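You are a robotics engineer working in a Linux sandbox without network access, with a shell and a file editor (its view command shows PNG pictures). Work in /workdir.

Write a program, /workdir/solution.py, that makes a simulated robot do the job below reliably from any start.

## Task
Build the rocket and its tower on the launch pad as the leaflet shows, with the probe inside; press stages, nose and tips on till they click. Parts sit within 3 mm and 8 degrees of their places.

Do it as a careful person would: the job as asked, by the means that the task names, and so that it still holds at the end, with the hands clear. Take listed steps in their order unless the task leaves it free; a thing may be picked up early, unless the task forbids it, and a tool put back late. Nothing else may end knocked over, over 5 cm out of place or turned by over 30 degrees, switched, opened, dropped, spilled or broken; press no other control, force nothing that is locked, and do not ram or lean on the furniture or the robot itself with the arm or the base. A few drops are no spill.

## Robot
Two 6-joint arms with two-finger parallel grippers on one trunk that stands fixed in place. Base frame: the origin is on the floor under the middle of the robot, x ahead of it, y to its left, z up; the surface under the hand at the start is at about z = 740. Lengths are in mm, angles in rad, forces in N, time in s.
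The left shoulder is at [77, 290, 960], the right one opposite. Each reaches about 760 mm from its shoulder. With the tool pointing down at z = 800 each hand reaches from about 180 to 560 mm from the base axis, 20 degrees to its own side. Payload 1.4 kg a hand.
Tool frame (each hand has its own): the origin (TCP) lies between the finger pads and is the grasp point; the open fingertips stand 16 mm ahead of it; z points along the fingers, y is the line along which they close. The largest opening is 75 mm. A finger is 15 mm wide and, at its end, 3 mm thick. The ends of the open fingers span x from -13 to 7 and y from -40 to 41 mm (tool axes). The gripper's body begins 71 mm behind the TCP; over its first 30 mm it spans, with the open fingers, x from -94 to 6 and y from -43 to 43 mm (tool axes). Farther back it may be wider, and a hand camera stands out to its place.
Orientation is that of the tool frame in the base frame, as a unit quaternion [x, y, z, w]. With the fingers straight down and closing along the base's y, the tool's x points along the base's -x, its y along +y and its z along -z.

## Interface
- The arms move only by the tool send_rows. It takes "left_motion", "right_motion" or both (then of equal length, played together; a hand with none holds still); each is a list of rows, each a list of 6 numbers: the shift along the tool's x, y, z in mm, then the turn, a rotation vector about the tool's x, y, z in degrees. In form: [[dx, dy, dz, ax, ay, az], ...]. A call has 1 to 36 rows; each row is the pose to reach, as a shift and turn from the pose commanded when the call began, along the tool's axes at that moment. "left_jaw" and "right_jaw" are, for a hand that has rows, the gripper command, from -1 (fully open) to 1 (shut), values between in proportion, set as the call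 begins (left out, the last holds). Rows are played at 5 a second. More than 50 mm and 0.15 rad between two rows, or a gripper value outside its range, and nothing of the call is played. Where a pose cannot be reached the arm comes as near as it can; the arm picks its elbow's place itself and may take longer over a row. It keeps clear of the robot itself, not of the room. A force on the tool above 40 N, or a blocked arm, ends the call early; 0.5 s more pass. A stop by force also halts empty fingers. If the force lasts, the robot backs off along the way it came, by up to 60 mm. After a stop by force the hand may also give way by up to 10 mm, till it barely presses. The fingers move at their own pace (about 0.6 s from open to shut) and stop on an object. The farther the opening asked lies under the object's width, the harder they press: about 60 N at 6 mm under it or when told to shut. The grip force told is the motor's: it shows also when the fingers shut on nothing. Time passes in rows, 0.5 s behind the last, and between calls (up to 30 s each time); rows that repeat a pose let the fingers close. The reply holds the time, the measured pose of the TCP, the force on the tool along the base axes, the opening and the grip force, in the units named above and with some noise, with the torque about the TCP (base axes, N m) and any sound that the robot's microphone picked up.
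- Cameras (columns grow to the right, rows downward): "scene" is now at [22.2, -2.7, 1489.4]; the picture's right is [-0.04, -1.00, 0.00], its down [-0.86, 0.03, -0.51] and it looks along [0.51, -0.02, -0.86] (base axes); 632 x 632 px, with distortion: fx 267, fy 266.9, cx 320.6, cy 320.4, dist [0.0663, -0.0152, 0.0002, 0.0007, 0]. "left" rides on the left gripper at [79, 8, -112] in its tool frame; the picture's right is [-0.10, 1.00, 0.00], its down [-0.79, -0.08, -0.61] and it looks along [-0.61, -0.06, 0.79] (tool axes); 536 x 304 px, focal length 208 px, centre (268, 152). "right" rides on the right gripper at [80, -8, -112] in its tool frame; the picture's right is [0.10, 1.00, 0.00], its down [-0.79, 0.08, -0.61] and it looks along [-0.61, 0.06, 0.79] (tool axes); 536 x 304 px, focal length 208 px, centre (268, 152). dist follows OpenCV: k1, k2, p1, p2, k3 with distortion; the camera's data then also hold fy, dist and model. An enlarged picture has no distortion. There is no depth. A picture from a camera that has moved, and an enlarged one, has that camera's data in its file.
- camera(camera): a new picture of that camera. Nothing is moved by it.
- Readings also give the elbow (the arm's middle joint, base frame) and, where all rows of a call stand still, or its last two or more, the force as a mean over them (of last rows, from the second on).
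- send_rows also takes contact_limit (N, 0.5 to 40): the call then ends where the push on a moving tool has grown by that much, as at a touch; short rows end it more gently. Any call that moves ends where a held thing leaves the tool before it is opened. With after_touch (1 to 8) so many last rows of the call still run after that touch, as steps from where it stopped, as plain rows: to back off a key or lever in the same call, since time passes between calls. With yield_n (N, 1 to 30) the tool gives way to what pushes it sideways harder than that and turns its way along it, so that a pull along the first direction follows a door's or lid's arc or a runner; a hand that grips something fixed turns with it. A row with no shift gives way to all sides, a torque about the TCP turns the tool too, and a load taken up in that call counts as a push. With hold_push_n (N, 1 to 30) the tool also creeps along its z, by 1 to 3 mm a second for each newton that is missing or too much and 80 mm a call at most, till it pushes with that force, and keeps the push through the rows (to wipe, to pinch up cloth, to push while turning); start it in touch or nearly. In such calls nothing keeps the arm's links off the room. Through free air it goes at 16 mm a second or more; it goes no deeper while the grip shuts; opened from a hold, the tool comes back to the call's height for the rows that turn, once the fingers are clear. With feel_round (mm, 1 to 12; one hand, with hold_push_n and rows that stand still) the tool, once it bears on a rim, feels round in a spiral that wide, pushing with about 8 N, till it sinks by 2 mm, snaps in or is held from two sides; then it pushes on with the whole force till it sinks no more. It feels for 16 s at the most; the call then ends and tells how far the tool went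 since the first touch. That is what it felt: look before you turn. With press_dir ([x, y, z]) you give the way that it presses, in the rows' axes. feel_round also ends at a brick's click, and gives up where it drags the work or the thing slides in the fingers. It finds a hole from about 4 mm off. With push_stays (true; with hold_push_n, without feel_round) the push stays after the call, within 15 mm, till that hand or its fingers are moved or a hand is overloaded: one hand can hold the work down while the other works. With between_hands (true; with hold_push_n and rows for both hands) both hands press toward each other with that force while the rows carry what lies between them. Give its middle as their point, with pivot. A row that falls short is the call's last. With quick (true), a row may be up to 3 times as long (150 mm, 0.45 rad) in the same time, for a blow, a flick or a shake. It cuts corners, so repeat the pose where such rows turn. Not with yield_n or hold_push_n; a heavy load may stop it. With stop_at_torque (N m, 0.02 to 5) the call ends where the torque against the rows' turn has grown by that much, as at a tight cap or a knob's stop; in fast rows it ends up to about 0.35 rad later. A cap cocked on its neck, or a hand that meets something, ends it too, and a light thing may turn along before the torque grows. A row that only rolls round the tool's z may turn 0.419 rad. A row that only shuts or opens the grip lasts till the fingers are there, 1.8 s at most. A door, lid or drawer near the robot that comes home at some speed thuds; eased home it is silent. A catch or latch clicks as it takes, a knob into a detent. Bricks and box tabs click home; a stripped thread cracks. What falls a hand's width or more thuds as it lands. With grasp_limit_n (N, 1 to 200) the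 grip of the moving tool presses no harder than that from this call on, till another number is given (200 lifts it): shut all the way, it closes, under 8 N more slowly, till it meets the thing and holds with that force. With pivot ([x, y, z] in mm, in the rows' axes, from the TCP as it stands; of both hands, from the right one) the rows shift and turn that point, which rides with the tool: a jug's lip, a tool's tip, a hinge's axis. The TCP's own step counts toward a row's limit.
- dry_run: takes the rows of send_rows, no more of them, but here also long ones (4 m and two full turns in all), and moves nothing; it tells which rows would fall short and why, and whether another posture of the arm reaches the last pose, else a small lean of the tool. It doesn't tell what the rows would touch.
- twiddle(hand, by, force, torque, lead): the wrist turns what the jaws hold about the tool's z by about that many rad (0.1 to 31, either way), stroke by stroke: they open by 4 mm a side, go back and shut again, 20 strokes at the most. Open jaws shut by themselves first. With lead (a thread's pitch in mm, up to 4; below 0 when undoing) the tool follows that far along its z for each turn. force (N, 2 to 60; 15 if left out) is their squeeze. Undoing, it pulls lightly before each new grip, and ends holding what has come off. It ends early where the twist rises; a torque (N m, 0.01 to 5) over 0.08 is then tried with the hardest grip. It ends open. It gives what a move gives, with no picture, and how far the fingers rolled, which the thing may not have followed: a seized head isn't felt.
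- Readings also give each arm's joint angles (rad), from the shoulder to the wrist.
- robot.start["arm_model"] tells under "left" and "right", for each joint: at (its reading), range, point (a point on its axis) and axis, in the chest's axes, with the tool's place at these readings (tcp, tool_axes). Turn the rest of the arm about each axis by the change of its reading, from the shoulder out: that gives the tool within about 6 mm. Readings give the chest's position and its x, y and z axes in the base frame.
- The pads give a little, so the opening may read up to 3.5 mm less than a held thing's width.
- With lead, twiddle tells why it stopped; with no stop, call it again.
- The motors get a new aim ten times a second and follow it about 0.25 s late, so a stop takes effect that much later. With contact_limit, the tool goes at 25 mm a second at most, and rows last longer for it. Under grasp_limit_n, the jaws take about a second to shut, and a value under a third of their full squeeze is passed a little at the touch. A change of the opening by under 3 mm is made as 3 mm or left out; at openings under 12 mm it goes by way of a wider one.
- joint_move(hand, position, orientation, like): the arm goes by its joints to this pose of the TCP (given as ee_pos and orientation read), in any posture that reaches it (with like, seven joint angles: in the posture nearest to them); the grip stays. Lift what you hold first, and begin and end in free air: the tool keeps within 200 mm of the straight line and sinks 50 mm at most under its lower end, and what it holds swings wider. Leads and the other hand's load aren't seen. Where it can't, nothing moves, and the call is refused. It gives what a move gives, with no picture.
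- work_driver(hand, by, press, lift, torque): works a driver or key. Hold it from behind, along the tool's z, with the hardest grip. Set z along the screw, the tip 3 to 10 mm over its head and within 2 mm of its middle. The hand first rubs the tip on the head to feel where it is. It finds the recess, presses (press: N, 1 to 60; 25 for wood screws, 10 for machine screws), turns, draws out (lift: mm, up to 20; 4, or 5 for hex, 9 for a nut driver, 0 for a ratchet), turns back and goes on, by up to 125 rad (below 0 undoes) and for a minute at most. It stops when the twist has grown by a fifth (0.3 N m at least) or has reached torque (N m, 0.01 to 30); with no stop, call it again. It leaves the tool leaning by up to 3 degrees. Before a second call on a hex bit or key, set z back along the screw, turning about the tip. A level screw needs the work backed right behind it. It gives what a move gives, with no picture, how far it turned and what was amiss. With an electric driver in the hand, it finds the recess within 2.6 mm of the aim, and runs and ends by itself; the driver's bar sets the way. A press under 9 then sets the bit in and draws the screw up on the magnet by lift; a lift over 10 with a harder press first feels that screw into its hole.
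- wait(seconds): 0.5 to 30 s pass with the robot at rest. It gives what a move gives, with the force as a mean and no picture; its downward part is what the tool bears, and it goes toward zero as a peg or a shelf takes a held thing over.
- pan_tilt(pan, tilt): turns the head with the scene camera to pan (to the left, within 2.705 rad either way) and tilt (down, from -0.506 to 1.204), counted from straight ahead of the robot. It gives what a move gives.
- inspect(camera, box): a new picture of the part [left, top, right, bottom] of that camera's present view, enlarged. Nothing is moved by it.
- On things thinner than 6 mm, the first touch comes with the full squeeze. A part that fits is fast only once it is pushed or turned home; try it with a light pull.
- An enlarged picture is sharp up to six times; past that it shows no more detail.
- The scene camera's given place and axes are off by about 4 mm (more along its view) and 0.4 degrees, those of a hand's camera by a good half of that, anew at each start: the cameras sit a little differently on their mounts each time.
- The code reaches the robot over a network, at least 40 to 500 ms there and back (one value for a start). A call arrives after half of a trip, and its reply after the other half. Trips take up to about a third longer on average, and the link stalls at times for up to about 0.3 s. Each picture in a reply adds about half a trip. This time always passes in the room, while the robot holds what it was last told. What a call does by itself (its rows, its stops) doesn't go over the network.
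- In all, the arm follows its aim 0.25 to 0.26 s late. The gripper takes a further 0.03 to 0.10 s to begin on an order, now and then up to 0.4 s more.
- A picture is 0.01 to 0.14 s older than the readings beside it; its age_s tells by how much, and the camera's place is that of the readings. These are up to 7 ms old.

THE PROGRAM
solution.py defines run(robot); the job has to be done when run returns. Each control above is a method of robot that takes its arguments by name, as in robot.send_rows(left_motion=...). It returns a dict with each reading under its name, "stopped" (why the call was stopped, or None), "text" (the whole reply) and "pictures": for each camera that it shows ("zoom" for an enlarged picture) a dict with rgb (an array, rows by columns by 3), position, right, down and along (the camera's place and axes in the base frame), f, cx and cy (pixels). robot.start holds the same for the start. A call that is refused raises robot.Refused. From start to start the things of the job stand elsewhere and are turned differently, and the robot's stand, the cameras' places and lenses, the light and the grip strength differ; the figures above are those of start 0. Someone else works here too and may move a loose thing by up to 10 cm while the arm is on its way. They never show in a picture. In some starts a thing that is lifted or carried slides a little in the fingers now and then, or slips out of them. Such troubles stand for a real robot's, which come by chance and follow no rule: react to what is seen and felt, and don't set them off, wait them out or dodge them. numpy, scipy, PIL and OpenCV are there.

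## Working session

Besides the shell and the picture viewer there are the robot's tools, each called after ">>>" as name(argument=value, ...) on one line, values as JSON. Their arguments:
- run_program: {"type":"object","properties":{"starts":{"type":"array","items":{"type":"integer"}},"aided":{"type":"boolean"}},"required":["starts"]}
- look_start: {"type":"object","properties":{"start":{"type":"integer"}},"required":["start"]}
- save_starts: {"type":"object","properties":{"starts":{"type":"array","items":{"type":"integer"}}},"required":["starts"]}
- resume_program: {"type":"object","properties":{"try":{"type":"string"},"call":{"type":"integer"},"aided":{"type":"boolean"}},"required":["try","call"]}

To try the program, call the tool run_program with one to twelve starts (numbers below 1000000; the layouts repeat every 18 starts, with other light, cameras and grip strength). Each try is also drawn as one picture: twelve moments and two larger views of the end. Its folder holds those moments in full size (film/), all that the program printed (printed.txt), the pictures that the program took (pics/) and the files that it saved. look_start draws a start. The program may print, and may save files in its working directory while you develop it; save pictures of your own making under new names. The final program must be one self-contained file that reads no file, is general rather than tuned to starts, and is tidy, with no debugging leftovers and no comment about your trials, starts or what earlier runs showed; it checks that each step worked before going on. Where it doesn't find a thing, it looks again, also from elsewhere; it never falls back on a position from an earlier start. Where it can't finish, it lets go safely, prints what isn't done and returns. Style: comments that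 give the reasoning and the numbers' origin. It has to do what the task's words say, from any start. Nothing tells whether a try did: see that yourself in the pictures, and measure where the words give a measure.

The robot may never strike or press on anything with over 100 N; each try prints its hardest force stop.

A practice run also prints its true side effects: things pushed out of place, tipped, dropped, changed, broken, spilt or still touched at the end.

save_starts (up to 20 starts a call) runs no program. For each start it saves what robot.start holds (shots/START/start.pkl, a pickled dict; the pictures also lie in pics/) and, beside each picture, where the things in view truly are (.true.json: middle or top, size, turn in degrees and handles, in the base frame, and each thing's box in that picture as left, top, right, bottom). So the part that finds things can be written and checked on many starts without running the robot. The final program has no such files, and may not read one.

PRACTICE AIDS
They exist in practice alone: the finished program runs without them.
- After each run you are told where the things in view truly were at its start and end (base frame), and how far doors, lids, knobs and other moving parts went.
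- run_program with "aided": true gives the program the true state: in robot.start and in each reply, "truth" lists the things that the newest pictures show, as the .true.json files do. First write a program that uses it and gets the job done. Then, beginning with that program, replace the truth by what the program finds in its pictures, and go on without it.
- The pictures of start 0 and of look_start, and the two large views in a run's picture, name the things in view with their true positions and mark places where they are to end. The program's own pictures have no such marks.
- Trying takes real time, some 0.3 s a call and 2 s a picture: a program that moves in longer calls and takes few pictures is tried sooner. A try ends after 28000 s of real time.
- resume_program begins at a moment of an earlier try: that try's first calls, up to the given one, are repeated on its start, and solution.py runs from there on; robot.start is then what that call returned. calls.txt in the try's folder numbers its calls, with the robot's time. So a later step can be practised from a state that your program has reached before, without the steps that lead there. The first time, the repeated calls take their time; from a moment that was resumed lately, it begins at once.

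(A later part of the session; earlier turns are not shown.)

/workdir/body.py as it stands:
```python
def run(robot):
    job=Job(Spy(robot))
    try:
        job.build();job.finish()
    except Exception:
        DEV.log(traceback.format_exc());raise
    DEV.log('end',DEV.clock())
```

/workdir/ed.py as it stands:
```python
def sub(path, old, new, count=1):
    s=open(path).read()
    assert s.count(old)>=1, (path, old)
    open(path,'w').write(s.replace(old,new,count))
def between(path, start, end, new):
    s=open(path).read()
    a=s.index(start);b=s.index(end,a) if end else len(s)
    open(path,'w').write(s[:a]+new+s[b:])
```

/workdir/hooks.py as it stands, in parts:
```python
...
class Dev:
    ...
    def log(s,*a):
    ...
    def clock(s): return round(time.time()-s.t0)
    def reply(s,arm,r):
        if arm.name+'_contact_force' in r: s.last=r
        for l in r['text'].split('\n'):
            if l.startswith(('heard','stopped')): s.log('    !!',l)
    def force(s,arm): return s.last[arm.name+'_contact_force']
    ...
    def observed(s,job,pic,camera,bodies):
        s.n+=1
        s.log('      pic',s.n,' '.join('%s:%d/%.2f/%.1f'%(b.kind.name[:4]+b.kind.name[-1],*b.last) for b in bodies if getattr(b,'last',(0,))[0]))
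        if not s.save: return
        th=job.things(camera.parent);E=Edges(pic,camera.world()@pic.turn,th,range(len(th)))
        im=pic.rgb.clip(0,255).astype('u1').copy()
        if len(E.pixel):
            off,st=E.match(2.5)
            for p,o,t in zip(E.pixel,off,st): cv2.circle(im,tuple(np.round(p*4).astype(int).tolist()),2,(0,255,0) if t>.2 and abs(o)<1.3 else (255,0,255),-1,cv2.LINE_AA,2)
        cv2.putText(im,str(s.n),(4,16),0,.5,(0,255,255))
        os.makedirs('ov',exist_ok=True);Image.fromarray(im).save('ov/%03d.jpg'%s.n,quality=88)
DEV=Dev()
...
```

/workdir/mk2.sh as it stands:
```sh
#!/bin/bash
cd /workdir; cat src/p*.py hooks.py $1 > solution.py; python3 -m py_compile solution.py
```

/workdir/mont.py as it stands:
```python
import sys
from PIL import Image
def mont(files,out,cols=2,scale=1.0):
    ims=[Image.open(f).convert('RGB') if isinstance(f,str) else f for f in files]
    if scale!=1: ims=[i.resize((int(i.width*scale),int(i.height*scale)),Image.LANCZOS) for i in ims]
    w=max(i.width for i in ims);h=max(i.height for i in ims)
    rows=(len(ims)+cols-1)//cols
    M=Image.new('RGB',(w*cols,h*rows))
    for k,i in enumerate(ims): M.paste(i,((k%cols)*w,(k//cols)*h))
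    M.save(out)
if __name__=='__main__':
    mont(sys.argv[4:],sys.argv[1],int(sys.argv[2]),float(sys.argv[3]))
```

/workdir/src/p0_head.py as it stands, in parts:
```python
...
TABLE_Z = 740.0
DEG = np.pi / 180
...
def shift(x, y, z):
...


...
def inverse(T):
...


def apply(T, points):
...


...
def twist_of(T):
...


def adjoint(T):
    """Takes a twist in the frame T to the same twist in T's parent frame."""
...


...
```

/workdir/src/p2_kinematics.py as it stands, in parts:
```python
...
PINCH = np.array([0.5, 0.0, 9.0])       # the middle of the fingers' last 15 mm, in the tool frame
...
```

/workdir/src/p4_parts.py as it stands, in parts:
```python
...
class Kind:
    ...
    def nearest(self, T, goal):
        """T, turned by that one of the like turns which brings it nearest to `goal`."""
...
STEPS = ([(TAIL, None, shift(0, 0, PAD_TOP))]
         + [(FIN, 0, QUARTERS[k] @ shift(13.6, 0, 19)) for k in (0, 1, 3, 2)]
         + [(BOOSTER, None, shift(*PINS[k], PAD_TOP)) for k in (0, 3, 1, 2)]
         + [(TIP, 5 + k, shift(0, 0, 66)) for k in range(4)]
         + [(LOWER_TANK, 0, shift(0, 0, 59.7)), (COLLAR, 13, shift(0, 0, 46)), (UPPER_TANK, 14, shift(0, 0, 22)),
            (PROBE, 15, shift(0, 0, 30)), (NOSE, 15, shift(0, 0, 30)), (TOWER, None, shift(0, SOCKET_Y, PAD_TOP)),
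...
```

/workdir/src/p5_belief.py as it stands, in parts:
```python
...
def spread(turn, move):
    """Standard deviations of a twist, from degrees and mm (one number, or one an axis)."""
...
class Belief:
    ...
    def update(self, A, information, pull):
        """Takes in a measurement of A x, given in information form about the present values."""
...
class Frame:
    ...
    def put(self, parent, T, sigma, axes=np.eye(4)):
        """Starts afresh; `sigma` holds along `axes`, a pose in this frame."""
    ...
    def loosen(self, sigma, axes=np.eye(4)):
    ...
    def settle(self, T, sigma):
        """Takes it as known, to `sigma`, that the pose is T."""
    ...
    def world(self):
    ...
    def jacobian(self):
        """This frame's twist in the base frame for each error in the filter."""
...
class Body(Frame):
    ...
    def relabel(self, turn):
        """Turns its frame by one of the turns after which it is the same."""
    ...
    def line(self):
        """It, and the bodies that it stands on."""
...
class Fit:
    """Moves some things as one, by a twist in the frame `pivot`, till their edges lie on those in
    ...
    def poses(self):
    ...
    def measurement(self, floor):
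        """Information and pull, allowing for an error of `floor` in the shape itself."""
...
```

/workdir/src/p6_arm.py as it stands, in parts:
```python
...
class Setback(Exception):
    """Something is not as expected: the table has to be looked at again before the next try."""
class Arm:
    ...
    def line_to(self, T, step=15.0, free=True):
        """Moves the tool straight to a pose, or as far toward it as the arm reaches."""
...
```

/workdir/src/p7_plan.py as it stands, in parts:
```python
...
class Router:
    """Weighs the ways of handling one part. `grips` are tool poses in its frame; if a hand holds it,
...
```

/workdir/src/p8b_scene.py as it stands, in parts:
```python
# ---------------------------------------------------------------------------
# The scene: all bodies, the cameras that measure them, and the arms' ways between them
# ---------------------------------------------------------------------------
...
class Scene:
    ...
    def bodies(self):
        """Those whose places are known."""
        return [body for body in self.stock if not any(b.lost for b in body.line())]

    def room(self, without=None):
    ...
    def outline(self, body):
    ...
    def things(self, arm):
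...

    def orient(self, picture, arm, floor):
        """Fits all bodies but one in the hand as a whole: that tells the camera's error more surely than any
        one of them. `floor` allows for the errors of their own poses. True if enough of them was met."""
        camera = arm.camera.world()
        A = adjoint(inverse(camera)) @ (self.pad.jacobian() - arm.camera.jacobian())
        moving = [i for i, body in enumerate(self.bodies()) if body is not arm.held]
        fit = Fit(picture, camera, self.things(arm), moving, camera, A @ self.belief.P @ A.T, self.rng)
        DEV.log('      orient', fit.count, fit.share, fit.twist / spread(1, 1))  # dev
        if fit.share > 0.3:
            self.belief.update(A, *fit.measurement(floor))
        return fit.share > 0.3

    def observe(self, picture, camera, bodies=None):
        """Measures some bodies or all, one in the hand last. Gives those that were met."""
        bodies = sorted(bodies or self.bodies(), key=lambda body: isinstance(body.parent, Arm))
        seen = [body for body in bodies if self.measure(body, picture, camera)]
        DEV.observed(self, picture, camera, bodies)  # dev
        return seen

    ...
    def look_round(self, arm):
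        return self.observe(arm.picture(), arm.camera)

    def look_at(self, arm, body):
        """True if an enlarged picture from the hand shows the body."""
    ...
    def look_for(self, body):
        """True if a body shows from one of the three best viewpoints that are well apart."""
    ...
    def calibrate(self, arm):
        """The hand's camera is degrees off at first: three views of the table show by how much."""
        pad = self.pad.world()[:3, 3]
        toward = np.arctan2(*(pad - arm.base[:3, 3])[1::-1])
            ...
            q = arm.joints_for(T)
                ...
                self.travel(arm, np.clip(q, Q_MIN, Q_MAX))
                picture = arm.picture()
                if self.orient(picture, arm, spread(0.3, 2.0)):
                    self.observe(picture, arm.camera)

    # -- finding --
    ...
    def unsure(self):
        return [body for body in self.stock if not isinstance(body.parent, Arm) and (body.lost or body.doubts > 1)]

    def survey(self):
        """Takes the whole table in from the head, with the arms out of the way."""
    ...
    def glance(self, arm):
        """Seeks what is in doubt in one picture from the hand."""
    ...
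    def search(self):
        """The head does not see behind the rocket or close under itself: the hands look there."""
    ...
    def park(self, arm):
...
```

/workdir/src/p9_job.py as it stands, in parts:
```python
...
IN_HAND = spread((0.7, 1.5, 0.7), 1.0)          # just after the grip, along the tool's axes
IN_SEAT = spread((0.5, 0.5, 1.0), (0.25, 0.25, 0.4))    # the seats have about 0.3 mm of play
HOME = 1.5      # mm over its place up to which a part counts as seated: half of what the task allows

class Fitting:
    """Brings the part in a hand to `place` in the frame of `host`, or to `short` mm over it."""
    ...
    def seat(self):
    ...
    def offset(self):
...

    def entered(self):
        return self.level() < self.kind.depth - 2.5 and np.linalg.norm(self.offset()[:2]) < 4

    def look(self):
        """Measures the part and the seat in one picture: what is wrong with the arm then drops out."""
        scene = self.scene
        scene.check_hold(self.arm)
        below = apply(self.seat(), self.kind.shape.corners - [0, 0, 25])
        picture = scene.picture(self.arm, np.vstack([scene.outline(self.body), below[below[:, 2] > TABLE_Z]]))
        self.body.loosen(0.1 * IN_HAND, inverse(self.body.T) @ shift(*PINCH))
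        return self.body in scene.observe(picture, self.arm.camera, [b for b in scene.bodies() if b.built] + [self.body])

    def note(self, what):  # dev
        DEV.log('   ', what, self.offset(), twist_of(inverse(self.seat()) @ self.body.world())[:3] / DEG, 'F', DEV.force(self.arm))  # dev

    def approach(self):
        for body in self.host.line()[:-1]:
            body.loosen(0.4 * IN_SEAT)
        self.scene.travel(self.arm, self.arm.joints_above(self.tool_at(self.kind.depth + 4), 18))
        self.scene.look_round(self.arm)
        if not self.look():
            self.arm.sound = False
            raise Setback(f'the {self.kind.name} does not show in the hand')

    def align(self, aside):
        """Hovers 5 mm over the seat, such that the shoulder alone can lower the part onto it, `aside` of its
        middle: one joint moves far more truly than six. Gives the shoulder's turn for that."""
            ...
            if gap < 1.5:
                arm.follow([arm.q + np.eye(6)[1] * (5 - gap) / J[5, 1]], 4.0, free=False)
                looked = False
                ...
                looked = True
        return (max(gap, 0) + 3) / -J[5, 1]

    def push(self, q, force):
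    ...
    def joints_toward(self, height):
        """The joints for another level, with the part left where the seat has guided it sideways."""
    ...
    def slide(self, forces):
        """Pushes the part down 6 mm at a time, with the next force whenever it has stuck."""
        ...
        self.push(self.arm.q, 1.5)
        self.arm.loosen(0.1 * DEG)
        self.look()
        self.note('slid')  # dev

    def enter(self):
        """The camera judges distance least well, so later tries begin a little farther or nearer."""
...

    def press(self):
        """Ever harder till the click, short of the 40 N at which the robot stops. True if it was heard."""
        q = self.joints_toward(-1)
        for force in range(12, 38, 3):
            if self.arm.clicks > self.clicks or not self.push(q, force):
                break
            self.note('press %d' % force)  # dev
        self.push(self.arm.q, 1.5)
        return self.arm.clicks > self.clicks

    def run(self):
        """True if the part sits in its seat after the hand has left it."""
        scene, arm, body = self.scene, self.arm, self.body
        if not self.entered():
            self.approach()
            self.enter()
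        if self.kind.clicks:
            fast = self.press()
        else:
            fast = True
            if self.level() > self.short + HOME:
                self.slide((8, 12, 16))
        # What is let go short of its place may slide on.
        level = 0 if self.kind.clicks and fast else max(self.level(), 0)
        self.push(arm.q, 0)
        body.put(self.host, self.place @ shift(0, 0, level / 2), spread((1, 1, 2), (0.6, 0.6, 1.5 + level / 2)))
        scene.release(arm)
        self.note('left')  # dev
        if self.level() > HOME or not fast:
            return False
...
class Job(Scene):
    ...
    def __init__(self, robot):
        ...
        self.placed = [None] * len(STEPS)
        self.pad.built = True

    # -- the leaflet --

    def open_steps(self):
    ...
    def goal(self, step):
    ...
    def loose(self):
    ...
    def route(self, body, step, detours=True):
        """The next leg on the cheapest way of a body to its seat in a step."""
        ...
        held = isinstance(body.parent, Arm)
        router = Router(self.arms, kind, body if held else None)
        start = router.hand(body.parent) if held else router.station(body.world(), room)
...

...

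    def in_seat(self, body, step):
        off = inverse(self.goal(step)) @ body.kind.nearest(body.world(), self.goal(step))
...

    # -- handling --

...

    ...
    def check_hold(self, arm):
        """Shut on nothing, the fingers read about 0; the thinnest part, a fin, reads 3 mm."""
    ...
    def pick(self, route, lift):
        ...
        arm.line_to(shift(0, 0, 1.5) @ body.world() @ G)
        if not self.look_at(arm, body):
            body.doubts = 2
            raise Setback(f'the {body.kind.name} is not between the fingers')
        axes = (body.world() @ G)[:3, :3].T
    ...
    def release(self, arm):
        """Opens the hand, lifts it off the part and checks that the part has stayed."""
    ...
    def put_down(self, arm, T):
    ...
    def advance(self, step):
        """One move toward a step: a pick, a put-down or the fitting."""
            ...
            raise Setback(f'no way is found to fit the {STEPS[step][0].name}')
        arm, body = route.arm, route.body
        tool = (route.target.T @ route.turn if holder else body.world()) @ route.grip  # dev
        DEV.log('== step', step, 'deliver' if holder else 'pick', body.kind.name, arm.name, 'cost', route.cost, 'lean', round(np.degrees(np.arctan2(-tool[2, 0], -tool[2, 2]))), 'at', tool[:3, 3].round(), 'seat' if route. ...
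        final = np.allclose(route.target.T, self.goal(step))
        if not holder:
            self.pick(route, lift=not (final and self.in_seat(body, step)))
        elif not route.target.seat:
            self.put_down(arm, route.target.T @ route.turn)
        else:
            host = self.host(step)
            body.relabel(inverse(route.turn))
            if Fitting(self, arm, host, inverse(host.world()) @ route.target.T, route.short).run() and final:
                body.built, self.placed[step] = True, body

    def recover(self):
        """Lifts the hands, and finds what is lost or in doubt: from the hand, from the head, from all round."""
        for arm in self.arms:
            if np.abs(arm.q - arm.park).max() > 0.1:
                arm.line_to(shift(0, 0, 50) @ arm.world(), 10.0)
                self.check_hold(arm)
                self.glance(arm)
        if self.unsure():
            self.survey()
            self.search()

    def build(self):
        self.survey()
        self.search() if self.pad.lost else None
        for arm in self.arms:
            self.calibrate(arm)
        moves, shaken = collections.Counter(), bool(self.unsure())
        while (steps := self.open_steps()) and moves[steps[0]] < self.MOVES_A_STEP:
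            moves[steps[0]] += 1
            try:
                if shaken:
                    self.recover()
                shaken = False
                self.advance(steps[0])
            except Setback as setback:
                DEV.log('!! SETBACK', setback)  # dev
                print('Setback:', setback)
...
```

```bash
cd /workdir && python3 - <<'EOF'
from ed import *
P='src/p8b_scene.py'
between(P,"    def orient(self","    def observe(self",'''    def orient(self, picture, arm, bodies, floor):
        """Fits some bodies as a whole: that tells the camera's error more surely than any one of them.
        `floor` allows for the errors of their own poses. True if enough of them was met."""
        camera = arm.camera.world()
        A = adjoint(inverse(camera)) @ (self.pad.jacobian() - arm.camera.jacobian())
        fit = Fit(picture, camera, self.things(arm), [self.bodies().index(body) for body in bodies], camera,
                  A @ self.belief.P @ A.T, self.rng)
        DEV.log('      pic orient', fit.count, fit.share, fit.twist / spread(1, 1))  # dev
        if fit.share > 0.3:
            self.belief.update(A, *fit.measurement(floor))
        return fit.share > 0.3

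''')
sub(P,"self.orient(picture, arm, spread(0.3, 2.0))","self.orient(picture, arm, self.bodies(), spread(0.3, 2.0))")
sub(P,'''        return self.observe(arm.picture(), arm.camera)
''','''        picture = arm.picture()
        self.orient(picture, arm, [body for body in self.bodies() if body is not arm.held], spread(0.2, 1.0))
        return self.observe(picture, arm.camera)
''')
sub(P,'''        return [body for body in self.stock if not isinstance(body.parent, Arm) and (body.lost or body.doubts > 1)]''',
'''        return [body for body in self.stock
                if body.lost or (body.doubts > 1 and not body.built and not isinstance(body.parent, Arm))]''')

P='src/p9_job.py'
sub(P,"HOME = 1.5 ","JOLTED = spread(2.0, (1.0, 1.0, 3.0))\nHOME = 1.5 ")
between(P,"    def entered(self):","    def note(self",'''    def entered(self):
        """A tip grips its stud from 2 mm down, and gets no farther till it is pressed."""
        return (self.level() < self.kind.depth - (1 if self.kind.clicks else 2.5)
                and np.linalg.norm(self.offset()[:2]) < 3.5)

    def look(self):
        """Measures the part and the seat in one picture: what is wrong with the arm then drops out."""
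        scene, arm = self.scene, self.arm
        scene.check_hold(arm)
        below = apply(self.seat(), self.kind.shape.corners - [0, 0, 25])
        picture = scene.picture(arm, np.vstack([scene.outline(self.body), below[below[:, 2] > TABLE_Z]]))
        built = [body for body in scene.bodies() if body.built]
        scene.orient(picture, arm, built, spread(0.1, 0.4))
        self.body.loosen(0.1 * IN_HAND, inverse(self.body.T) @ shift(*PINCH))
        return self.body in scene.observe(picture, arm.camera, built + [self.body])

''')
sub(P,'''            raise Setback(f'the {self.kind.name} does not show in the hand')
''','''            raise Setback(f'the {self.kind.name} does not show in the hand')
        if self.host.doubts > 1:
            raise Setback(f'the {self.host.kind.name} is not as it was left')
''')
sub(P,"(5 - gap) / J[5, 1]], 4.0, free=False)","(5 - gap) / J[5, 1]], 4.0)")
sub(P,'''        return (max(gap, 0) + 3) / -J[5, 1]
''','''        if np.linalg.norm((miss - gap * drop)[3:]) > 4:
            raise Setback(f'the {self.kind.name} does not come over its seat')
        return (max(gap, 0) + 3) / -J[5, 1]
''')
sub(P,"self.arm.loosen(0.1 * DEG)\n        self.look()","self.arm.loosen(0.15 * DEG)\n        self.look()")
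between(P,"    def press(self):","# ---------------------------------------------------------------------------\n# The job",'''    def press(self):
        """Ever harder till the click, short of the 40 N at which the robot stops."""
        q = self.joints_toward(-1)
        for force in range(12, 38, 3):
            if self.arm.clicks > self.clicks or not self.push(q, force):
                break
            self.note('press %d' % force)  # dev
        self.push(self.arm.q, 1.5)
        self.arm.loosen(0.2 * DEG)
        self.body.clicked |= self.arm.clicks > self.clicks

    def run(self):
        scene, arm, body = self.scene, self.arm, self.body
        if not self.entered():
            self.approach()
            self.enter()
        if self.kind.clicks:
            self.press()
        elif self.level() > self.short + HOME:
            self.slide((8, 12, 16))
        # What is let go short of its place may slide on.
        level = 0 if body.clicked else max(self.level(), 0)
        self.push(arm.q, 0)
        body.put(self.host, self.place @ shift(0, 0, level / 3), spread((1, 1, 2), (0.6, 0.6, 1.5 + level / 2)))
        scene.release(arm)
        self.note('left')  # dev


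''')
sub(P,"        self.pad.built = True\n","        self.pad.built = True\n        self.troubles, self.attempt = [], None\n        self.moves = collections.Counter()\n")
sub(P,"Router(self.arms, kind, body if held else None)","Router(self.arms, kind, self.troubles, body if held else None)")
between(P,"    def in_seat(self","    # -- handling --",'''    def in_seat(self, body, step, level=None):
        """Is it in this step's seat, and not over `level` mm short of home (or else: at all entered)?"""
        off = inverse(self.goal(step)) @ body.kind.nearest(body.world(), self.goal(step))
        return (np.linalg.norm(off[:2, 3]) < 3 and off[2, 3] < (level or body.kind.depth - 1)
                and np.linalg.norm(twist_of(off)[:3]) < 8 * DEG)

    def accept(self, step):
        """Ticks a step off if its part has been seen at home, having clicked where it should. One that
        will go no farther in try after try may be nearly the task's 3 mm short."""
        level = min(HOME + 0.15 * self.moves[step], 2.8)
        for body in self.loose():
            if (body.kind is STEPS[step][0] and body.parent is self.host(step) and not body.doubts
                    and body.clicked >= body.kind.clicks and self.in_seat(body, step, level)):
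                body.relabel(inverse(body.T) @ body.kind.nearest(body.T, STEPS[step][2]))
                body.settle(STEPS[step][2], IN_SEAT * (1, 1, 10 if body.kind.round else 1, 1, 1, 1))
                body.built, self.placed[step] = True, body
                return True
        return False

''')
sub(P,'''        if not self.look_at(arm, body):
            body.doubts = 2
            raise Setback(f'the {body.kind.name} is not where it was let go')''','''        if not self.look_at(arm, body) and not self.look_for(body):
            body.doubts = 2
            raise Setback(f'the {body.kind.name} is not where it was let go')''')
between(P,"        arm, body = route.arm, route.body\n        tool = (route","@@END" and None,'''        arm, body = route.arm, route.body
        self.attempt = arm, (route.target.T @ route.turn if holder else body.world()) @ route.grip
        tool = self.attempt[1]  # dev
        DEV.log('== step', step, 'deliver' if holder else 'pick', body.kind.name, arm.name, 'cost', route.cost, 'lean', round(np.degrees(np.arctan2(-tool[2, 0], -tool[2, 2]))), 'at', tool[:3, 3].round(), 'seat' if route.target.seat else 'table', 'short', route.short, 't', DEV.clock(), 'call', DEV.calls)  # dev
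        if not holder:
            self.pick(route, lift=not (route.target.seat and self.in_seat(body, step)))
        elif route.target.seat:
            body.relabel(inverse(route.turn))
            Fitting(self, arm, self.host(step), inverse(self.host(step).world()) @ route.target.T, route.short).run()
        else:
            self.put_down(arm, route.target.T @ route.turn)

    def recheck(self, body):
        """Looks again at a part that should be in a seat. If it is not home there, its step is open again."""
        body.loosen(JOLTED)
        body.built = False
        body.doubts = 0 if self.look_for(body) else 2
        if body in self.placed:
            self.accept(self.placed.index(body))

    def recover(self, step):
        """Lifts the hands, and finds what is lost or in doubt: from the hand, from the head, from all round."""
        for arm in self.arms:
            if np.abs(arm.q - arm.park).max() > 0.1:
                arm.line_to(shift(0, 0, 50) @ arm.world(), 10.0)
                self.check_hold(arm)
                self.glance(arm)
        if self.unsure():
            self.survey()
            self.search()
        host = self.host(step)
        if host.doubts > 1 and host is not self.pad:
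            self.recheck(host)
        for body in self.unsure():
            if body.kind is STEPS[step][0]:
                # It is nowhere on the table: it may have dropped into its seat.
                body.put(host, STEPS[step][2], JOLTED)
                body.lost = False
                self.recheck(body)
                body.lost = body.doubts > 0
                break

    def build(self):
        self.survey()
        if self.pad.lost:
            self.search()
        for arm in self.arms:
            self.calibrate(arm)
        shaken = bool(self.unsure())
        while (steps := self.open_steps()) and self.moves[step := steps[0]] < self.MOVES_A_STEP:
            try:
                self.attempt = None
                if shaken:
                    shaken = False
                    self.recover(step)
                elif not self.accept(step):
                    self.moves[step] += 1
                    self.advance(step)
            except Setback as setback:
                DEV.log('!! SETBACK', setback)  # dev
                print('Setback:', setback)
                self.troubles += [self.attempt] if self.attempt else []
                self.moves[step] += self.attempt is None
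                shaken = True

    def finish(self):
        for arm in self.arms:
            self.park(arm)
        undone = [STEPS[step][0].name for step in self.open_steps()]
        print('Not done: ' + ', '.join(undone) if undone else 'The rocket and its tower are built.')

''')
sub(P,"        for body in self.host.line()[:-1]:\n            body.loosen(0.4 * IN_SEAT)\n","        for body in self.host.line()[:-1]:\n            body.loosen(0.4 * IN_SEAT)\n        self.host.doubts = 0\n")
sub('hooks.py',"        if not s.save: return\n","""        truth=getattr(job.robot,'truth',None)
        if truth:
            for b in bodies[-1:]:
                if getattr(b,'last',(0,))[0] and len(bodies)<25:
                    c=apply(b.world(),b.kind.shape.centre)
                    t=min(truth,key=lambda t:np.linalg.norm(c-t['centre']))
                    if np.linalg.norm(c-t['centre'])<15: s.log('      pic err',b.kind.name,c-t['centre'],'tilt',np.degrees(np.arccos(min(b.world()[2,2],1))),t['tilt'])
        if not s.save: return
""")
EOF
./mk2.sh body.py; OMP_NUM_THREADS=1 python3 -c "from lib import *"; cat t29.py | head -40
```

```text
from lib import *
K={k.name:k for k in (PAD,RACK,TOWER,TAIL,LOWER_TANK,NOSE,UPPER_TANK,COLLAR,TOWER_ARM,PROBE,BOOSTER,TIP)}
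def load(i):
    F,C,spots=pickle.load(open(f'tiles/found{i}.pkl','rb'));st=pickle.load(open(f'shots/{i}/start.pkl','rb'))
    rb=type('R',(),dict(start=st));B=Belief();arms=[Arm(rb,B,n) for n in ('left','right')]
    F=[(n,on_table(*T[:2,3],yaw_of(T)) if n=='tower arm' else T) for n,T in F]
    return arms,[(K[n],T) for n,T in F]+[(FIN,dict(F)['rack']@T) for T in RACK_SLOTS],C,spots
def dbg(arms,k,T,room,rise,n=4):
    tools=(T@k.alike[:,None]@k.grips).reshape(-1,4,4);W=np.tile(k.widths,len(k.alike))
    for arm in arms:
        q=arm.joints_for(tools)
        with np.errstate(invalid='ignore'): pc=posture_cost(q);pr=posture_cost(arm.joints_for(shift(0,0,rise)@tools))
        ok=np.flatnonzero(np.isfinite(q).all(1)&(q>Q_MIN-.1).all(1)&(q<Q_MAX+.1).all(1))
        if not len(ok): continue
        ce,ra=hand_balls(tools[ok],W[ok]+10);air=clearances(ce,ra+HAND_MARGINS,room);la=clearances(*link_balls(arm.base,q[ok]),room)
        for m in np.argsort(-np.minimum(air.min(1),la.min(1)-12))[:n]:
            j=ok[m];print(' ',arm.name,'lean',round(np.degrees(np.arctan2(-tools[j,2,0],-tools[j,2,2]))),apply(inverse(T)@tools[j],PINCH),q[j],'pc %.1f %.1f'%(pc[j],pr[j]),'air',np.array([air[m,g].min() for g in BALL_GROUPS]),air[m].argmin(),'link',la[m].min().round(),la[m].argmin())
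if __name__=='__main__':
  for i,name,j in ((0,'tower arm',0),(11,'tower arm',0),(15,'tip',0),(17,'nose',0)):
    arms,B,C,spots=load(i);k=K[name];b=max([b for b in B if b[0] is k],key=lambda b:b[1][0,3])
    print(i,name,b[1][:3,3]);dbg(arms,k,b[1],np.vstack([x[0].room(x[1]) for x in B if x is not b]+[C]),.5*k.height+25)
  for i in (5,13):
    arms,B,C,spots=load(i);k=TOWER_ARM;b=[b for b in B if b[0] is k][0];R=Router(arms,k);pad=B[0][1];P=[]
    for kk,h,place in STEPS: P.append((pad if h is None else P[h])@place)
    room=np.vstack([s[0].room(T) for s,T in zip(STEPS[:-1],P)]+[C,PAD.room(pad)])
    e=R.seat(P[-1],room);s=R.station(b[1],room)
    for nm,st in(('s',s),('e',e)):
        print(i,nm,[('LR'[a],round(apply(k.grips[g],PINCH)[0]),int(k.grips[g][1,1]>0),round(np.degrees(np.arctan2(-k.grips[g][2,0],-k.grips[g][2,2]))),round(st.cost[a,g])) for a,g in zip(*np.nonzero(np.isfinite(st.cost)))])
    sts=R.between(spots,room,[]);print(sorted({tuple(x.T[:2,3].round()) for x in sts}))
```

>>> run_program(starts=[1,2,3], aided=true)

```text
start 1: the program ran to its end; ended at 1301 s after 698 calls; force stops 0; side effects: none; picture: runs/022_start1/film.png
truly, at the start (base frame, mm): rocket tail middle [572.0, 213.0, 774.0], turned 104.0 degrees; rocket fin middle [257.0, -30.0, 766.0], turned 3.0 degrees; rocket fin middle [259.0, -66.0, 766.0], turned 3.0 degrees; rocket fin middle [261.0, -102.0, 766.0], turned 3.0 degrees; rocket fin middle [262.0, -138.0, 766.0], turned 3.0 degrees; space probe middle [321.0, 286.0, 755.0], turned 7.0 degrees; side booster middle [591.0, 21.0, 777.0], turned 64.0 degrees; side booster middle [365.0, -322.0, 777.0], turned -29.0 degrees; side booster middle [465.0, -183.0, 777.0], turned 54.0 degrees;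 side booster middle [349.0, -235.0, 777.0], turned 104.0 degrees; launch tower middle [389.0, 141.0, 817.0], turned -123.0 degrees; tower arm middle [500.0, -271.0, 746.0], turned -80.0 degrees; lower tank middle [323.0, 206.0, 767.0], turned -141.0 degrees; tapered collar middle [483.0, 237.0, 755.0], turned 127.0 degrees; upper tank middle [367.0, 403.0, 759.0], turned -17.0 degrees; nose cone middle [579.0, -71.0, 758.0], turned -125.0 degrees
truly, at the end (base frame, mm): rocket tail middle [460.0, -69.0, 787.0], turned 91.0 degrees; rocket fin middle [424.0, -69.0, 791.0], turned -179.0 degrees; rocket fin middle [460.0, -106.0, 791.0], turned -89.0 degrees; rocket fin middle [460.0, -33.0, 791.0], turned 91.0 degrees; space probe middle [321.0, 286.0, 755.0], turned 7.0 degrees; side booster middle [427.0, -36.0, 790.0], turned 54.0 degrees; side booster middle [494.0, -102.0, 790.0], turned -142.0 degrees; side booster middle [493.0, -35.0, 790.0], turned 85.0 degrees; side booster middle [427.0, -103.0, 790.0], turned 58.0 degrees; launch tower middle [389.0, 141.0, 817.0], turned -123.0 degrees; tower arm middle [500.0, -271.0, 746.0], turned -80.0 degrees; lower tank middle [460.0, -69.0, 840.0], turned 154.0 degrees; tapered collar middle [460.0, -69.0, 874.0], turned 86.0 degrees; upper tank middle [255.0, 119.0, 759.0], turned -79.0 degrees; nose cone middle [579.0, -71.0, 758.0], turned -125.0 degrees; booster tip middle [493.0, -36.0, 833.0], turned -115.0 degrees
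Setback: the fin is not between the fingers
Setback: the upper tank does not show in the hand
Setback: the upper tank does not show in the hand
Setback: the upper tank does not show in the hand
Setback: the upper tank is not between the fingers
Setback: the upper tank is not between the fingers
Setback: the upper tank is not between the fingers
Not done: upper tank, probe, nose, tower, tower arm

start 2: the program ran to its end; ended at 978 s after 559 calls; force stops 0; side effects: none; picture: runs/022_start2/film.png
truly, at the start (base frame, mm): rocket tail middle [414.0, 274.0, 774.0], turned -117.0 degrees; rocket fin middle [388.0, 50.0, 766.0], turned 5.0 degrees; rocket fin middle [391.0, 14.0, 766.0], turned 5.0 degrees; rocket fin middle [395.0, -22.0, 766.0], turned 5.0 degrees; rocket fin middle [398.0, -58.0, 766.0], turned 5.0 degrees; space probe middle [571.0, 379.0, 755.0], turned -130.0 degrees; side booster middle [442.0, 187.0, 777.0], turned -172.0 degrees; side booster middle [478.0, -358.0, 777.0], turned -128.0 degrees; side booster middle [629.0, -155.0, 777.0], turned 139.0 degrees; side booster middle [439.0, -185.0, 777.0], turned 38.0 degrees; launch tower middle [604.0, 164.0, 817.0], turned -110.0 degrees; tower arm middle [514.0, -181.0, 746.0], turned -143.0 degrees; lower tank middle [579.0, 248.0, 767.0], turned 119.0 degrees; tapered collar middle [372.0, 355.0, 755.0], turned 100.0 degrees; upper tank middle [373.0, 174.0, 759.0], turned 162.0 degrees; nose cone middle [629.0, 362.0, 758.0], turned -114.0 degrees
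truly, at the end (base frame, mm): rocket tail middle [560.0, -19.0, 787.0], turned -92.0 degrees; rocket fin middle [562.0, 17.0, 791.0], turned 87.0 degrees; rocket fin middle [524.0, -18.0, 791.0], turned 178.0 degrees; rocket fin middle [559.0, -55.0, 791.0], turned -92.0 degrees; space probe middle [571.0, 379.0, 755.0], turned -130.0 degrees; side booster middle [527.0, -53.0, 790.0], turned 168.0 degrees; side booster middle [500.0, 31.0, 765.0], turned -56.0 degrees; side booster middle [593.0, -52.0, 790.0], turned -160.0 degrees; side booster middle [527.0, 14.0, 790.0], turned 21.0 degrees; launch tower middle [604.0, 164.0, 817.0], turned -110.0 degrees; tower arm middle [514.0, -181.0, 746.0], turned -143.0 degrees; lower tank middle [579.0, 248.0, 767.0], turned 119.0 degrees; tapered collar middle [372.0, 355.0, 755.0], turned 100.0 degrees; upper tank middle [373.0, 174.0, 759.0], turned 162.0 degrees; nose cone middle [629.0, 362.0, 758.0], turned -114.0 degrees; booster tip middle [433.0, -141.0, 754.0], turned 114.0 degrees
Setback: the tail does not show in the hand
Setback: the right arm did not get where it was sent
Setback: the booster does not show in the hand
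Setback: the tip does not go in
Setback: the booster is not where it was
Setback: no way is found to fit the booster
Setback: no way is found to fit the booster
Setback: no way is found to fit the booster
Setback: no way is found to fit the booster
Setback: no way is found to fit the booster
Setback: no way is found to fit the booster
Not done: booster, tip, tip, tip, tip, lower tank, collar, upper tank, probe, nose, tower, tower arm

start 3: the program ran to its end; ended at 1108 s after 674 calls; force stops 0; side effects: none; picture: runs/022_start3/film.png
truly, at the start (base frame, mm): rocket tail middle [393.0, 367.0, 774.0], turned 170.0 degrees; rocket fin middle [359.0, -21.0, 766.0], turned 9.0 degrees; rocket fin middle [365.0, -56.0, 766.0], turned 9.0 degrees; rocket fin middle [370.0, -92.0, 766.0], turned 9.0 degrees; rocket fin middle [376.0, -128.0, 766.0], turned 9.0 degrees; space probe middle [414.0, 128.0, 755.0], turned 142.0 degrees; side booster middle [428.0, -266.0, 777.0], turned 51.0 degrees; side booster middle [621.0, -9.0, 777.0], turned -119.0 degrees; side booster middle [357.0, -266.0, 777.0], turned 15.0 degrees; side booster middle [394.0, -332.0, 777.0], turned 106.0 degrees; launch tower middle [607.0, 119.0, 817.0], turned -114.0 degrees; tower arm middle [543.0, -222.0, 746.0], turned -34.0 degrees; lower tank middle [576.0, 392.0, 767.0], turned -126.0 degrees; tapered collar middle [320.0, 121.0, 755.0], turned -90.0 degrees; upper tank middle [628.0, 179.0, 759.0], turned 27.0 degrees; nose cone middle [507.0, 156.0, 758.0], turned -142.0 degrees
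truly, at the end (base frame, mm): rocket tail middle [510.0, -69.0, 787.0], turned 180.0 degrees; rocket fin middle [547.0, -69.0, 791.0], turned 0.0 degrees; rocket fin middle [510.0, -33.0, 791.0], turned 90.0 degrees; rocket fin middle [474.0, -69.0, 791.0], turned 180.0 degrees; rocket fin middle [510.0, -105.0, 791.0], turned -90.0 degrees; space probe middle [414.0, 128.0, 755.0], turned 142.0 degrees; side booster middle [543.0, -36.0, 790.0], turned 101.0 degrees; side booster middle [477.0, -102.0, 790.0], turned -67.0 degrees; side booster middle [477.0, -36.0, 790.0], turned 50.0 degrees; side booster middle [544.0, -102.0, 790.0], turned 13.0 degrees; launch tower middle [607.0, 119.0, 817.0], turned -114.0 degrees; tower arm middle [543.0, -222.0, 746.0], turned -34.0 degrees; lower tank middle [510.0, -69.0, 840.0], turned -134.0 degrees; tapered collar middle [510.0, -69.0, 874.0], turned -129.0 degrees; upper tank middle [628.0, 179.0, 759.0], turned 27.0 degrees; nose cone middle [507.0, 156.0, 758.0], turned -142.0 degrees
Setback: the upper tank is not between the fingers
Setback: the upper tank is not between the fingers
Setback: the upper tank is not between the fingers
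Setback: the upper tank is not between the fingers
Setback: the left arm did not get where it was sent
Setback: the upper tank is not between the fingers
Setback: the upper tank is not between the fingers
Setback: the upper tank is not between the fingers
Setback: the upper tank is not between the fingers
Setback: the upper tank is not between the fingers
Setback: the upper tank is not between the fingers
Setback: the upper tank is not between the fingers
Setback: the upper tank is not between the fingers
Setback: the upper tank is not between the fingers
Setback: the upper tank is not between the fingers
Setback: the left arm did not get where it was sent
Not done: upper tank, probe, nose, tower, tower arm
```

```bash
cd /workdir && cat > v.sh <<'EOF'
#!/bin/bash
# compact view of a log: v.sh run [from-pattern] [lines]
sed -n "/${2:-.}/,\$p" runs/$1/log.txt | grep -v "found\|  pic \|travel" | awk '/hover/{h++;next} /slide|press/{n++;last=$0;next} {if(h)printf "      (%d hovers)\n",h; if(n)printf "      (%d) %s\n",n,last; h=0;n=0;print}' | sed 's/  */ /g' | cut -c1-${W:-130} | grep -v "lifted True\|gripped" | head -${3:-60}
EOF
chmod +x v.sh; ./v.sh 022_start3 "== step 9 pick" 64; grep -n "== step 15" -A7 runs/022_start3/log.txt | head -12 | cut -c1-200;  grep -n "does not show" -B6 runs/022_start1/log.txt | head -8 | cut -c1-200
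```

```text
== step 9 pick tip right cost 0.98 lean 30 at [ 438. -391. 761.] seat short 0 t 560 call 367
== step 9 deliver tip right cost 0.29 lean 29 at [535. -38. 840.] seat short 0 t 572 call 376
 (7 hovers)
 landed [-0.33 0.25 8.09] [-0.25 0.33 -4.03] F [-1.9, -0.4, -0.1]
 (5) slide 11 [1.16 2.45 3.42] [ 0.23 -0.54 -3.91] F [-0.5, 0.0, 13.4]
 slid [3.05 1.49 6.73] [ 0.4 -0.96 -4.08] F [1.6, 0.2, 4.3]
 (6) press 27 [-3.97 0.68 -9.71] [-0.13 0.1 -3.76] F [-2.9, -2.2, 27.7]
 ## 401 send_rows stops so far: 1
 !! heard: snap
 !! stopped in row 5 (right hand): the arm was blocked; the commanded pose is now the measured one
 ## 402 joint_move stops so far: 1
 ## 403 send_rows stops so far: 1
 ## 404 send_rows stops so far: 1
 ## 405 send_rows stops so far: 1
 ## 406 send_rows stops so far: 1
 left [ 0.09 -0.09 -0.01] [-0.15 0.03 -0.04] F [2.7, 1.8, 0.6]
== step 10 pick tip right cost 0.98 lean 23 at [ 385. -412. 761.] seat short 0 t 653 call 407
 ## 408 send_rows stops so far: 1
 ## 410 send_rows stops so far: 1
 ## 412 send_rows stops so far: 1
 ## 413 send_rows stops so far: 1
 ## 414 send_rows stops so far: 1
 ## 415 send_rows stops so far: 1
 ## 416 send_rows stops so far: 1
== step 10 deliver tip right cost 0.41 lean 23 at [ 536. -103. 839.] seat short 0 t 662 call 417
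 ## 418 send_rows stops so far: 1
 slid 0.78 0.9 [ 0.21 -0.71 0.02 1.23 0.49 -0.77]
 ## 421 send_rows stops so far: 1
 (2 hovers)
 ## 423 send_rows stops so far: 1
 (1 hovers)
 ## 424 send_rows stops so far: 1
 (2 hovers)
 ## 426 send_rows stops so far: 1
 (1 hovers)
 ## 427 send_rows stops so far: 1
 (1 hovers)
 ## 428 send_rows stops so far: 1
 (1 hovers)
 ## 429 send_rows stops so far: 1
 (2 hovers)
 ## 431 send_rows stops so far: 1
 landed [-0.47 -0.22 7.44] [-0.21 0.34 1.55] F [-0.1, -0.7, -0.7]
 ## 432 send_rows stops so far: 1
 (1) slide 4 [-0.72 1.4 5.85] [-0.18 0.25 1.71] F [2.2, 1.4, 6.4]
 ## 433 send_rows stops so far: 1
 (1) slide 4 [-0.59 1.18 5.53] [-0.18 0.23 1.69] F [0.0, 0.0, 5.7]
 ## 434 send_rows stops so far: 1
 (1) slide 6 [0.43 0.31 4.91] [-0.04 0.15 1.61] F [2.3, -0.3, 8.2]
 ## 435 send_rows stops so far: 1
 (1) slide 8 [0.56 0.54 3.82] [-0.07 0.08 1.57] F [-1.7, -1.1, 10.0]
 ## 436 send_rows stops so far: 1
 (1) slide 11 [-0.84 0.79 2.05] [-0.15 0.34 1.7 ] F [0.4, 0.9, 13.5]
 ## 437 send_rows stops so far: 1
 (1) slide 11 [-0.91 0.83 2.14] [-0.14 0.33 1.69] F [-0.6, 0.3, 11.6]
 ## 438 send_rows stops so far: 1
 slid [0.65 0.16 5.01] [-0.11 -0.04 1.55] F [-1.7, -0.3, 2.9]
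 ## 440 send_rows stops so far: 1
 (1) press 12 [-0.33 0.24 2.1 ] [-0.2 0.17 1.58] F [1.1, 0.9, 15.5]
 ## 441 send_rows stops so far: 1
 (1) press 15 [-0.53 0.7 1.03] [-0.19 0.17 1.62] F [-0.5, -0.3, 16.9]
 ## 442 send_rows stops so far: 1
 (1) press 18 [-1.66 1.81 0.29] [-0.22 0.25 1.78] F [-3.3, -1.1, 18.2]
 ## 443 send_rows stops so far: 1
927:== step 15 pick upper tank left cost 2.99 lean 53 at [620. 185. 761.] seat short 0 t 1145 call 583
928-    travel 62 [ 46  64  70  82 102 126 151 174 174 174 174 174 174 174 174 174 174 174 174 174 174 174 174 174 174 174 174 174 174 174 157]
929-    ## 584 send_rows stops so far: 2
930-    travel 72 [159 174 174 174 174 174 174 174 174 174 174 174 174 174 174 174 174 174 174 174 174 174 174 174 174 174 174 174 156 131 106  84  56  29  14  14]
931-    ## 585 send_rows stops so far: 2
932-    ## 586 send_rows stops so far: 2
933-      pic orient 997 0.72 [-0.06 -0.05 -0.06 -0.17  0.03  0.59]
934-      pic 154 padd:130/0.73/0.4 rackk:75/0.81/0.2 finn:42/0.52/0.2 finn:15/1.00/0.2 taill:74/0.72/0.1 boosr:68/0.91/0.6 boosr:75/0.92/0.5 tipp:14/0.93/0.1 lowek:56/0.90/0.1 uppek:215/0.59/0.2 nose
--
943:== step 15 pick upper tank left cost 4.88 lean 45 at [622. 184. 762.] seat short 0 t 1156 call 591
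944-    travel 23 [ 15  15  30  57  93 101  82  65  52  23  19  15]
945-    ## 592 send_rows stops so far: 2
802-      pic orient 697 0.74 [-0.05 -0.02 -0.03 -0.29  0.15  0.15]
803-      pic 168 finn:15/0.52/0.1 finn:16/0.47/0.2 boosr:38/0.73/0.4 boosr:36/0.74/0.2 tipp:35/0.97/0.2 tipp:41/0.92/0.3 lowek:129/0.89/0.7 collr:104/0.82/0.3 nosee:72/0.85/0.2 towem:197/0.52/0.5 upp
804-      pic err upper tank [-3.3   4.24  0.06] tilt 0.31 1
805-      pic orient 544 0.87 [-0.01  0.   -0.02 -0.08 -0.06  0.16]
806-      pic 169 finn:17/0.89/0.2 finn:18/0.42/0.0 tipp:44/0.95/0.3 tipp:49/0.87/0.4 lowek:208/0.93/0.5 collr:207/0.80/1.0 uppek:349/0.40/0.3
807-      pic err upper tank [-3.3   4.35  0.21] tilt 0.31 1
808:!! SETBACK the upper tank does not show in the hand
--
```

```bash
cd /workdir && grep "SETBACK" -B5 runs/022_start2/log.txt | cut -c1-210 | head -34
```

```text
      pic 11 padd:235/0.90/1.0 boosr:81/0.97/0.2 boosr:83/0.79/0.1 tipp:22/0.95/0.1 towem:207/0.59/1.0 taill:231/0.48/0.3
      pic err tail [-3.87 -5.15 -0.83] tilt 1.63 2
      pic orient 303 0.88 [ 0.03  0.01 -0.03 -0.08  0.15  0.12]
      pic 12 padd:303/0.88/0.8 taill:427/0.45/0.2
      pic err tail [-3.84 -5.16 -0.77] tilt 1.6 2
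!! SETBACK the tail does not show in the hand
--
      pic 39 finn:86/0.58/1.2
      pic err fin [-3.37 -1.74  1.79] tilt 0.64 0
  lifted True [-0.03  0.77 -0.06 -0.59 -0.16 -0.53] 2.9
== step 2 deliver fin right cost 4.2 lean 45 at [557.  18. 800.] seat short 18 t 228 call 134
    travel 69 [ 56  67  88 119 154 174 174 174 174 174 174 174 174 174 174 174 174 174 174 174 173 168 164 160 157 153 150 148 146 143 140 138  96  56  17]
!! SETBACK the right arm did not get where it was sent
--
      pic 91 padd:15/0.93/0.1 finn:23/0.74/0.4 finn:36/0.78/0.7 finn:42/0.90/0.3 taill:194/0.76/0.2 boosr:97/0.88/0.5 boosr:59/0.83/0.3 tipp:17/0.88/0.1 tipp:22/0.91/0.1 towem:209/0.58/1.0 boosr:98/0.51/0.2
      pic err booster [-2.53 -3.51 -0.07] tilt 0.31 1
      pic orient 712 0.57 [-0.   -0.01 -0.   -0.14 -0.01  0.04]
      pic 92 padd:32/0.91/0.2 finn:46/0.32/0.2 finn:53/0.64/0.5 finn:42/0.79/0.4 taill:347/0.65/0.6 boosr:189/0.53/1.1 boosr:203/0.43/0.4
      pic err booster [-2.72 -3.84 -1.06] tilt 0.3 1
!! SETBACK the booster does not show in the hand
--
    slide 8 [ 2.24 -0.21  2.01] [-0.35 -0.68  0.03] F [0.9, -1.7, 12.2]
    slide 11 [ 2.07 -1.21  0.53] [-0.44 -0.79 -0.06] F [-1.3, 1.4, 12.3]
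      pic orient 737 0.59 [ 0.06  0.04  0.01  0.72 -0.29 -0.01]
      pic 138 padd:16/1.00/0.1 finn:19/0.75/0.2 finn:49/0.24/0.4 finn:52/0.47/0.2 taill:243/0.62/0.9 boosr:34/0.85/0.1 boosr:157/0.34/0.2 boosr:159/0.88/0.2 tipp:72/0.83/0.2
    slid [ 3.44 -1.41  4.18] [-0.56 -1.31  0.02] F [-4.5, 3.2, 0.5]
!! SETBACK the tip does not go in
--
    travel 79 [ 70  94  90  71  67  77  84  94 101  83  67  65  77  86  99 118 142 168 174 174 174 174 174 174 174 174 174 174 174 174 174 174 174 174 174 174 174 174 174 138]
    travel 71 [158 174 174 174 174 174 174 174 174 174 174 174 174 174 174 174 174 174 174 174 174 174 174 174 174 174 173 164 158 141 112  86  66  56  37  30]
      pic orient 951 0.75 [-0.06  0.03 -0.03  0.15  0.25  0.21]
      pic 149 padd:69/0.75/0.4 finn:14/0.57/0.2 finn:17/0.71/0.2 finn:47/0.72/0.1 finn:45/0.62/0.1 taill:167/0.67/0.5 boosr:95/0.70/0.4 boosr:99/0.04/0.1 boosr:95/0.92/0.4 lowek:142/0.97/0.2 probe:51/0.83/0.0 n
      pic 150 padd:106/0.67/0.6 boosr:189/0.04/0.2
!! SETBACK the booster is not where it was
```

```bash
cd /workdir && sed -i "s/'heard','stopped')$/'heard','stopped','stops so far')/" hooks.py && sed -i 's/grep -v "found\\|  pic \\|travel"/grep -v "found\\|  pic \\|travel\\|stops so far"/' v.sh && for s in 1 3; do grep -B3 "heard\|== step 1[0-9] deliver\|== step 9 deliver" runs/022_start$s/log.txt | grep "press\|heard\|deliver" | sed 's/  */ /g' | cut -c1-110; done; python3 mont.py tmp/m.png 2 1.3 runs/022_start3/ov/155.jpg runs/022_start1/ov/169.jpg runs/022_start2/ov/012.jpg runs/022_start2/ov/092.jpg
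```

```text
== step 9 deliver tip right cost 0.28 lean 30 at [485. -34. 840.] seat short 0 t 638 call 379
 !! heard: snap
== step 10 deliver tip right cost 0.37 lean 22 at [488. -98. 839.] seat short 0 t 702 call 408
 press 12 [-0.62 -0.08 2.97] [-0.29 -0.43 3.41] F [0.1, 0.1, 15.3]
 press 15 [-0.47 -1.08 2.12] [-0.22 -0.56 3.42] F [-0.3, -0.4, 18.4]
 !! heard: snap
== step 11 deliver tip right cost 0.3 lean 23 at [421. -34. 839.] seat short 0 t 801 call 445
 press 12 [-0.26 -0.7 4.24] [ 0.41 0.34 -0.21] F [0.9, -0.3, 15.9]
 press 15 [-0.41 -1.2 2.85] [ 0.43 0.36 -0.24] F [-0.1, -0.5, 18.7]
 press 18 [-0.94 -0.77 2.33] [ 0.29 0.3 -0.13] F [-1.3, -1.5, 20.5]
 !! heard: snap
== step 12 deliver tip left cost 0.34 lean 30 at [421. -95. 839.] seat short 0 t 918 call 485
 !! heard: snap
== step 13 deliver lower tank right cost 0.12 lean 30 at [452. -65. 853.] seat short 0 t 1009 call 516
 press 18 [-1.31 0.13 -2.49] [ 1.04 0.16 -4.67] F [-2.4, -1.7, 18.4]
 press 21 [-2.09 -0.46 -4.01] [ 0.98 0.14 -4.51] F [-1.5, -0.1, 23.4]
 press 24 [-3.19 -0.79 -5.44] [ 0.76 0.41 -4.52] F [-2.7, -1.0, 23.5]
 !! heard: snap
== step 14 deliver collar left cost 0.34 lean 30 at [452. -62. 881.] seat short 0 t 1095 call 550
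 press 15 [-1.21 -2.35 -4.08] [0.13 0.91 0.37] F [-1.3, -0.3, 16.4]
 press 18 [-1.65 -2.01 -5.27] [0.06 1.06 0.3 ] F [-1.5, 1.5, 17.0]
 press 21 [-2.87 -2.48 -6.4 ] [-0.1 0.95 0.12] F [-3.6, 3.4, 19.5]
 !! heard: snap
== step 15 deliver upper tank left cost 0.36 lean 31 at [453. -62. 903.] seat short 0 t 1179 call 583
== step 15 deliver upper tank left cost 10.04 lean 31 at [525. 320. 762.] table short 0.0 t 1188 call 588
== step 15 deliver upper tank left cost 0.37 lean 30 at [455. -61. 904.] seat short 0 t 1211 call 606
== step 15 deliver upper tank left cost 9.96 lean 31 at [525. 320. 764.] table short 0.0 t 1222 call 611
== step 15 deliver upper tank left cost 9.96 lean 30 at [526. 320. 764.] table short 0.0 t 1244 call 628
== step 15 deliver upper tank left cost 10.03 lean 30 at [524. 320. 763.] table short 0.0 t 1262 call 645
== step 15 deliver upper tank left cost 0.46 lean 31 at [452. -65. 903.] seat short 0 t 1281 call 662
== step 15 deliver upper tank left cost 10.46 lean 32 at [252. 124. 763.] table short 0.0 t 1292 call 667
== step 9 deliver tip right cost 0.29 lean 29 at [535. -38. 840.] seat short 0 t 572 call 376
 press 24 [-2.26 2. -3.92] [ 0.21 -0.52 -3.76] F [-4.3, -2.2, 24.6]
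 press 27 [-3.97 0.68 -9.71] [-0.13 0.1 -3.76] F [-2.9, -2.2, 27.7]
 !! heard: snap
== step 10 deliver tip right cost 0.41 lean 23 at [ 536. -103. 839.] seat short 0 t 662 call 417
 press 18 [-1.66 1.81 0.29] [-0.22 0.25 1.78] F [-3.3, -1.1, 18.2]
 !! heard: snap
== step 11 deliver tip right cost 0.26 lean 22 at [470. -37. 840.] seat short 0 t 769 call 457
 press 24 [-3.66 -1.2 -2.13] [-0.49 0.56 0.6 ] F [-2.5, -0.8, 23.9]
 !! heard: snap
== step 12 deliver tip right cost 0.28 lean 22 at [ 471. -102. 840.] seat short 0 t 877 call 490
 press 21 [-2.45 0.05 -0.37] [ 0.65 0.45 -3.33] F [-0.1, -0.7, 22.3]
 !! heard: snap
== step 13 deliver lower tank left cost 0.62 lean 39 at [499. -69. 853.] seat short 0 t 988 call 525
 press 24 [-4.86 0.6 -9.12] [0.2 0.3 2.04] F [-3.3, 2.6, 23.2]
 !! heard: snap
== step 14 deliver collar right cost 0.31 lean 30 at [500. -70. 880.] seat short 0 t 1072 call 559
 press 21 [-1.02 1.27 -4.37] [-0.73 0.97 0.74] F [-4.0, -2.7, 21.3]
 !! heard: snap
```

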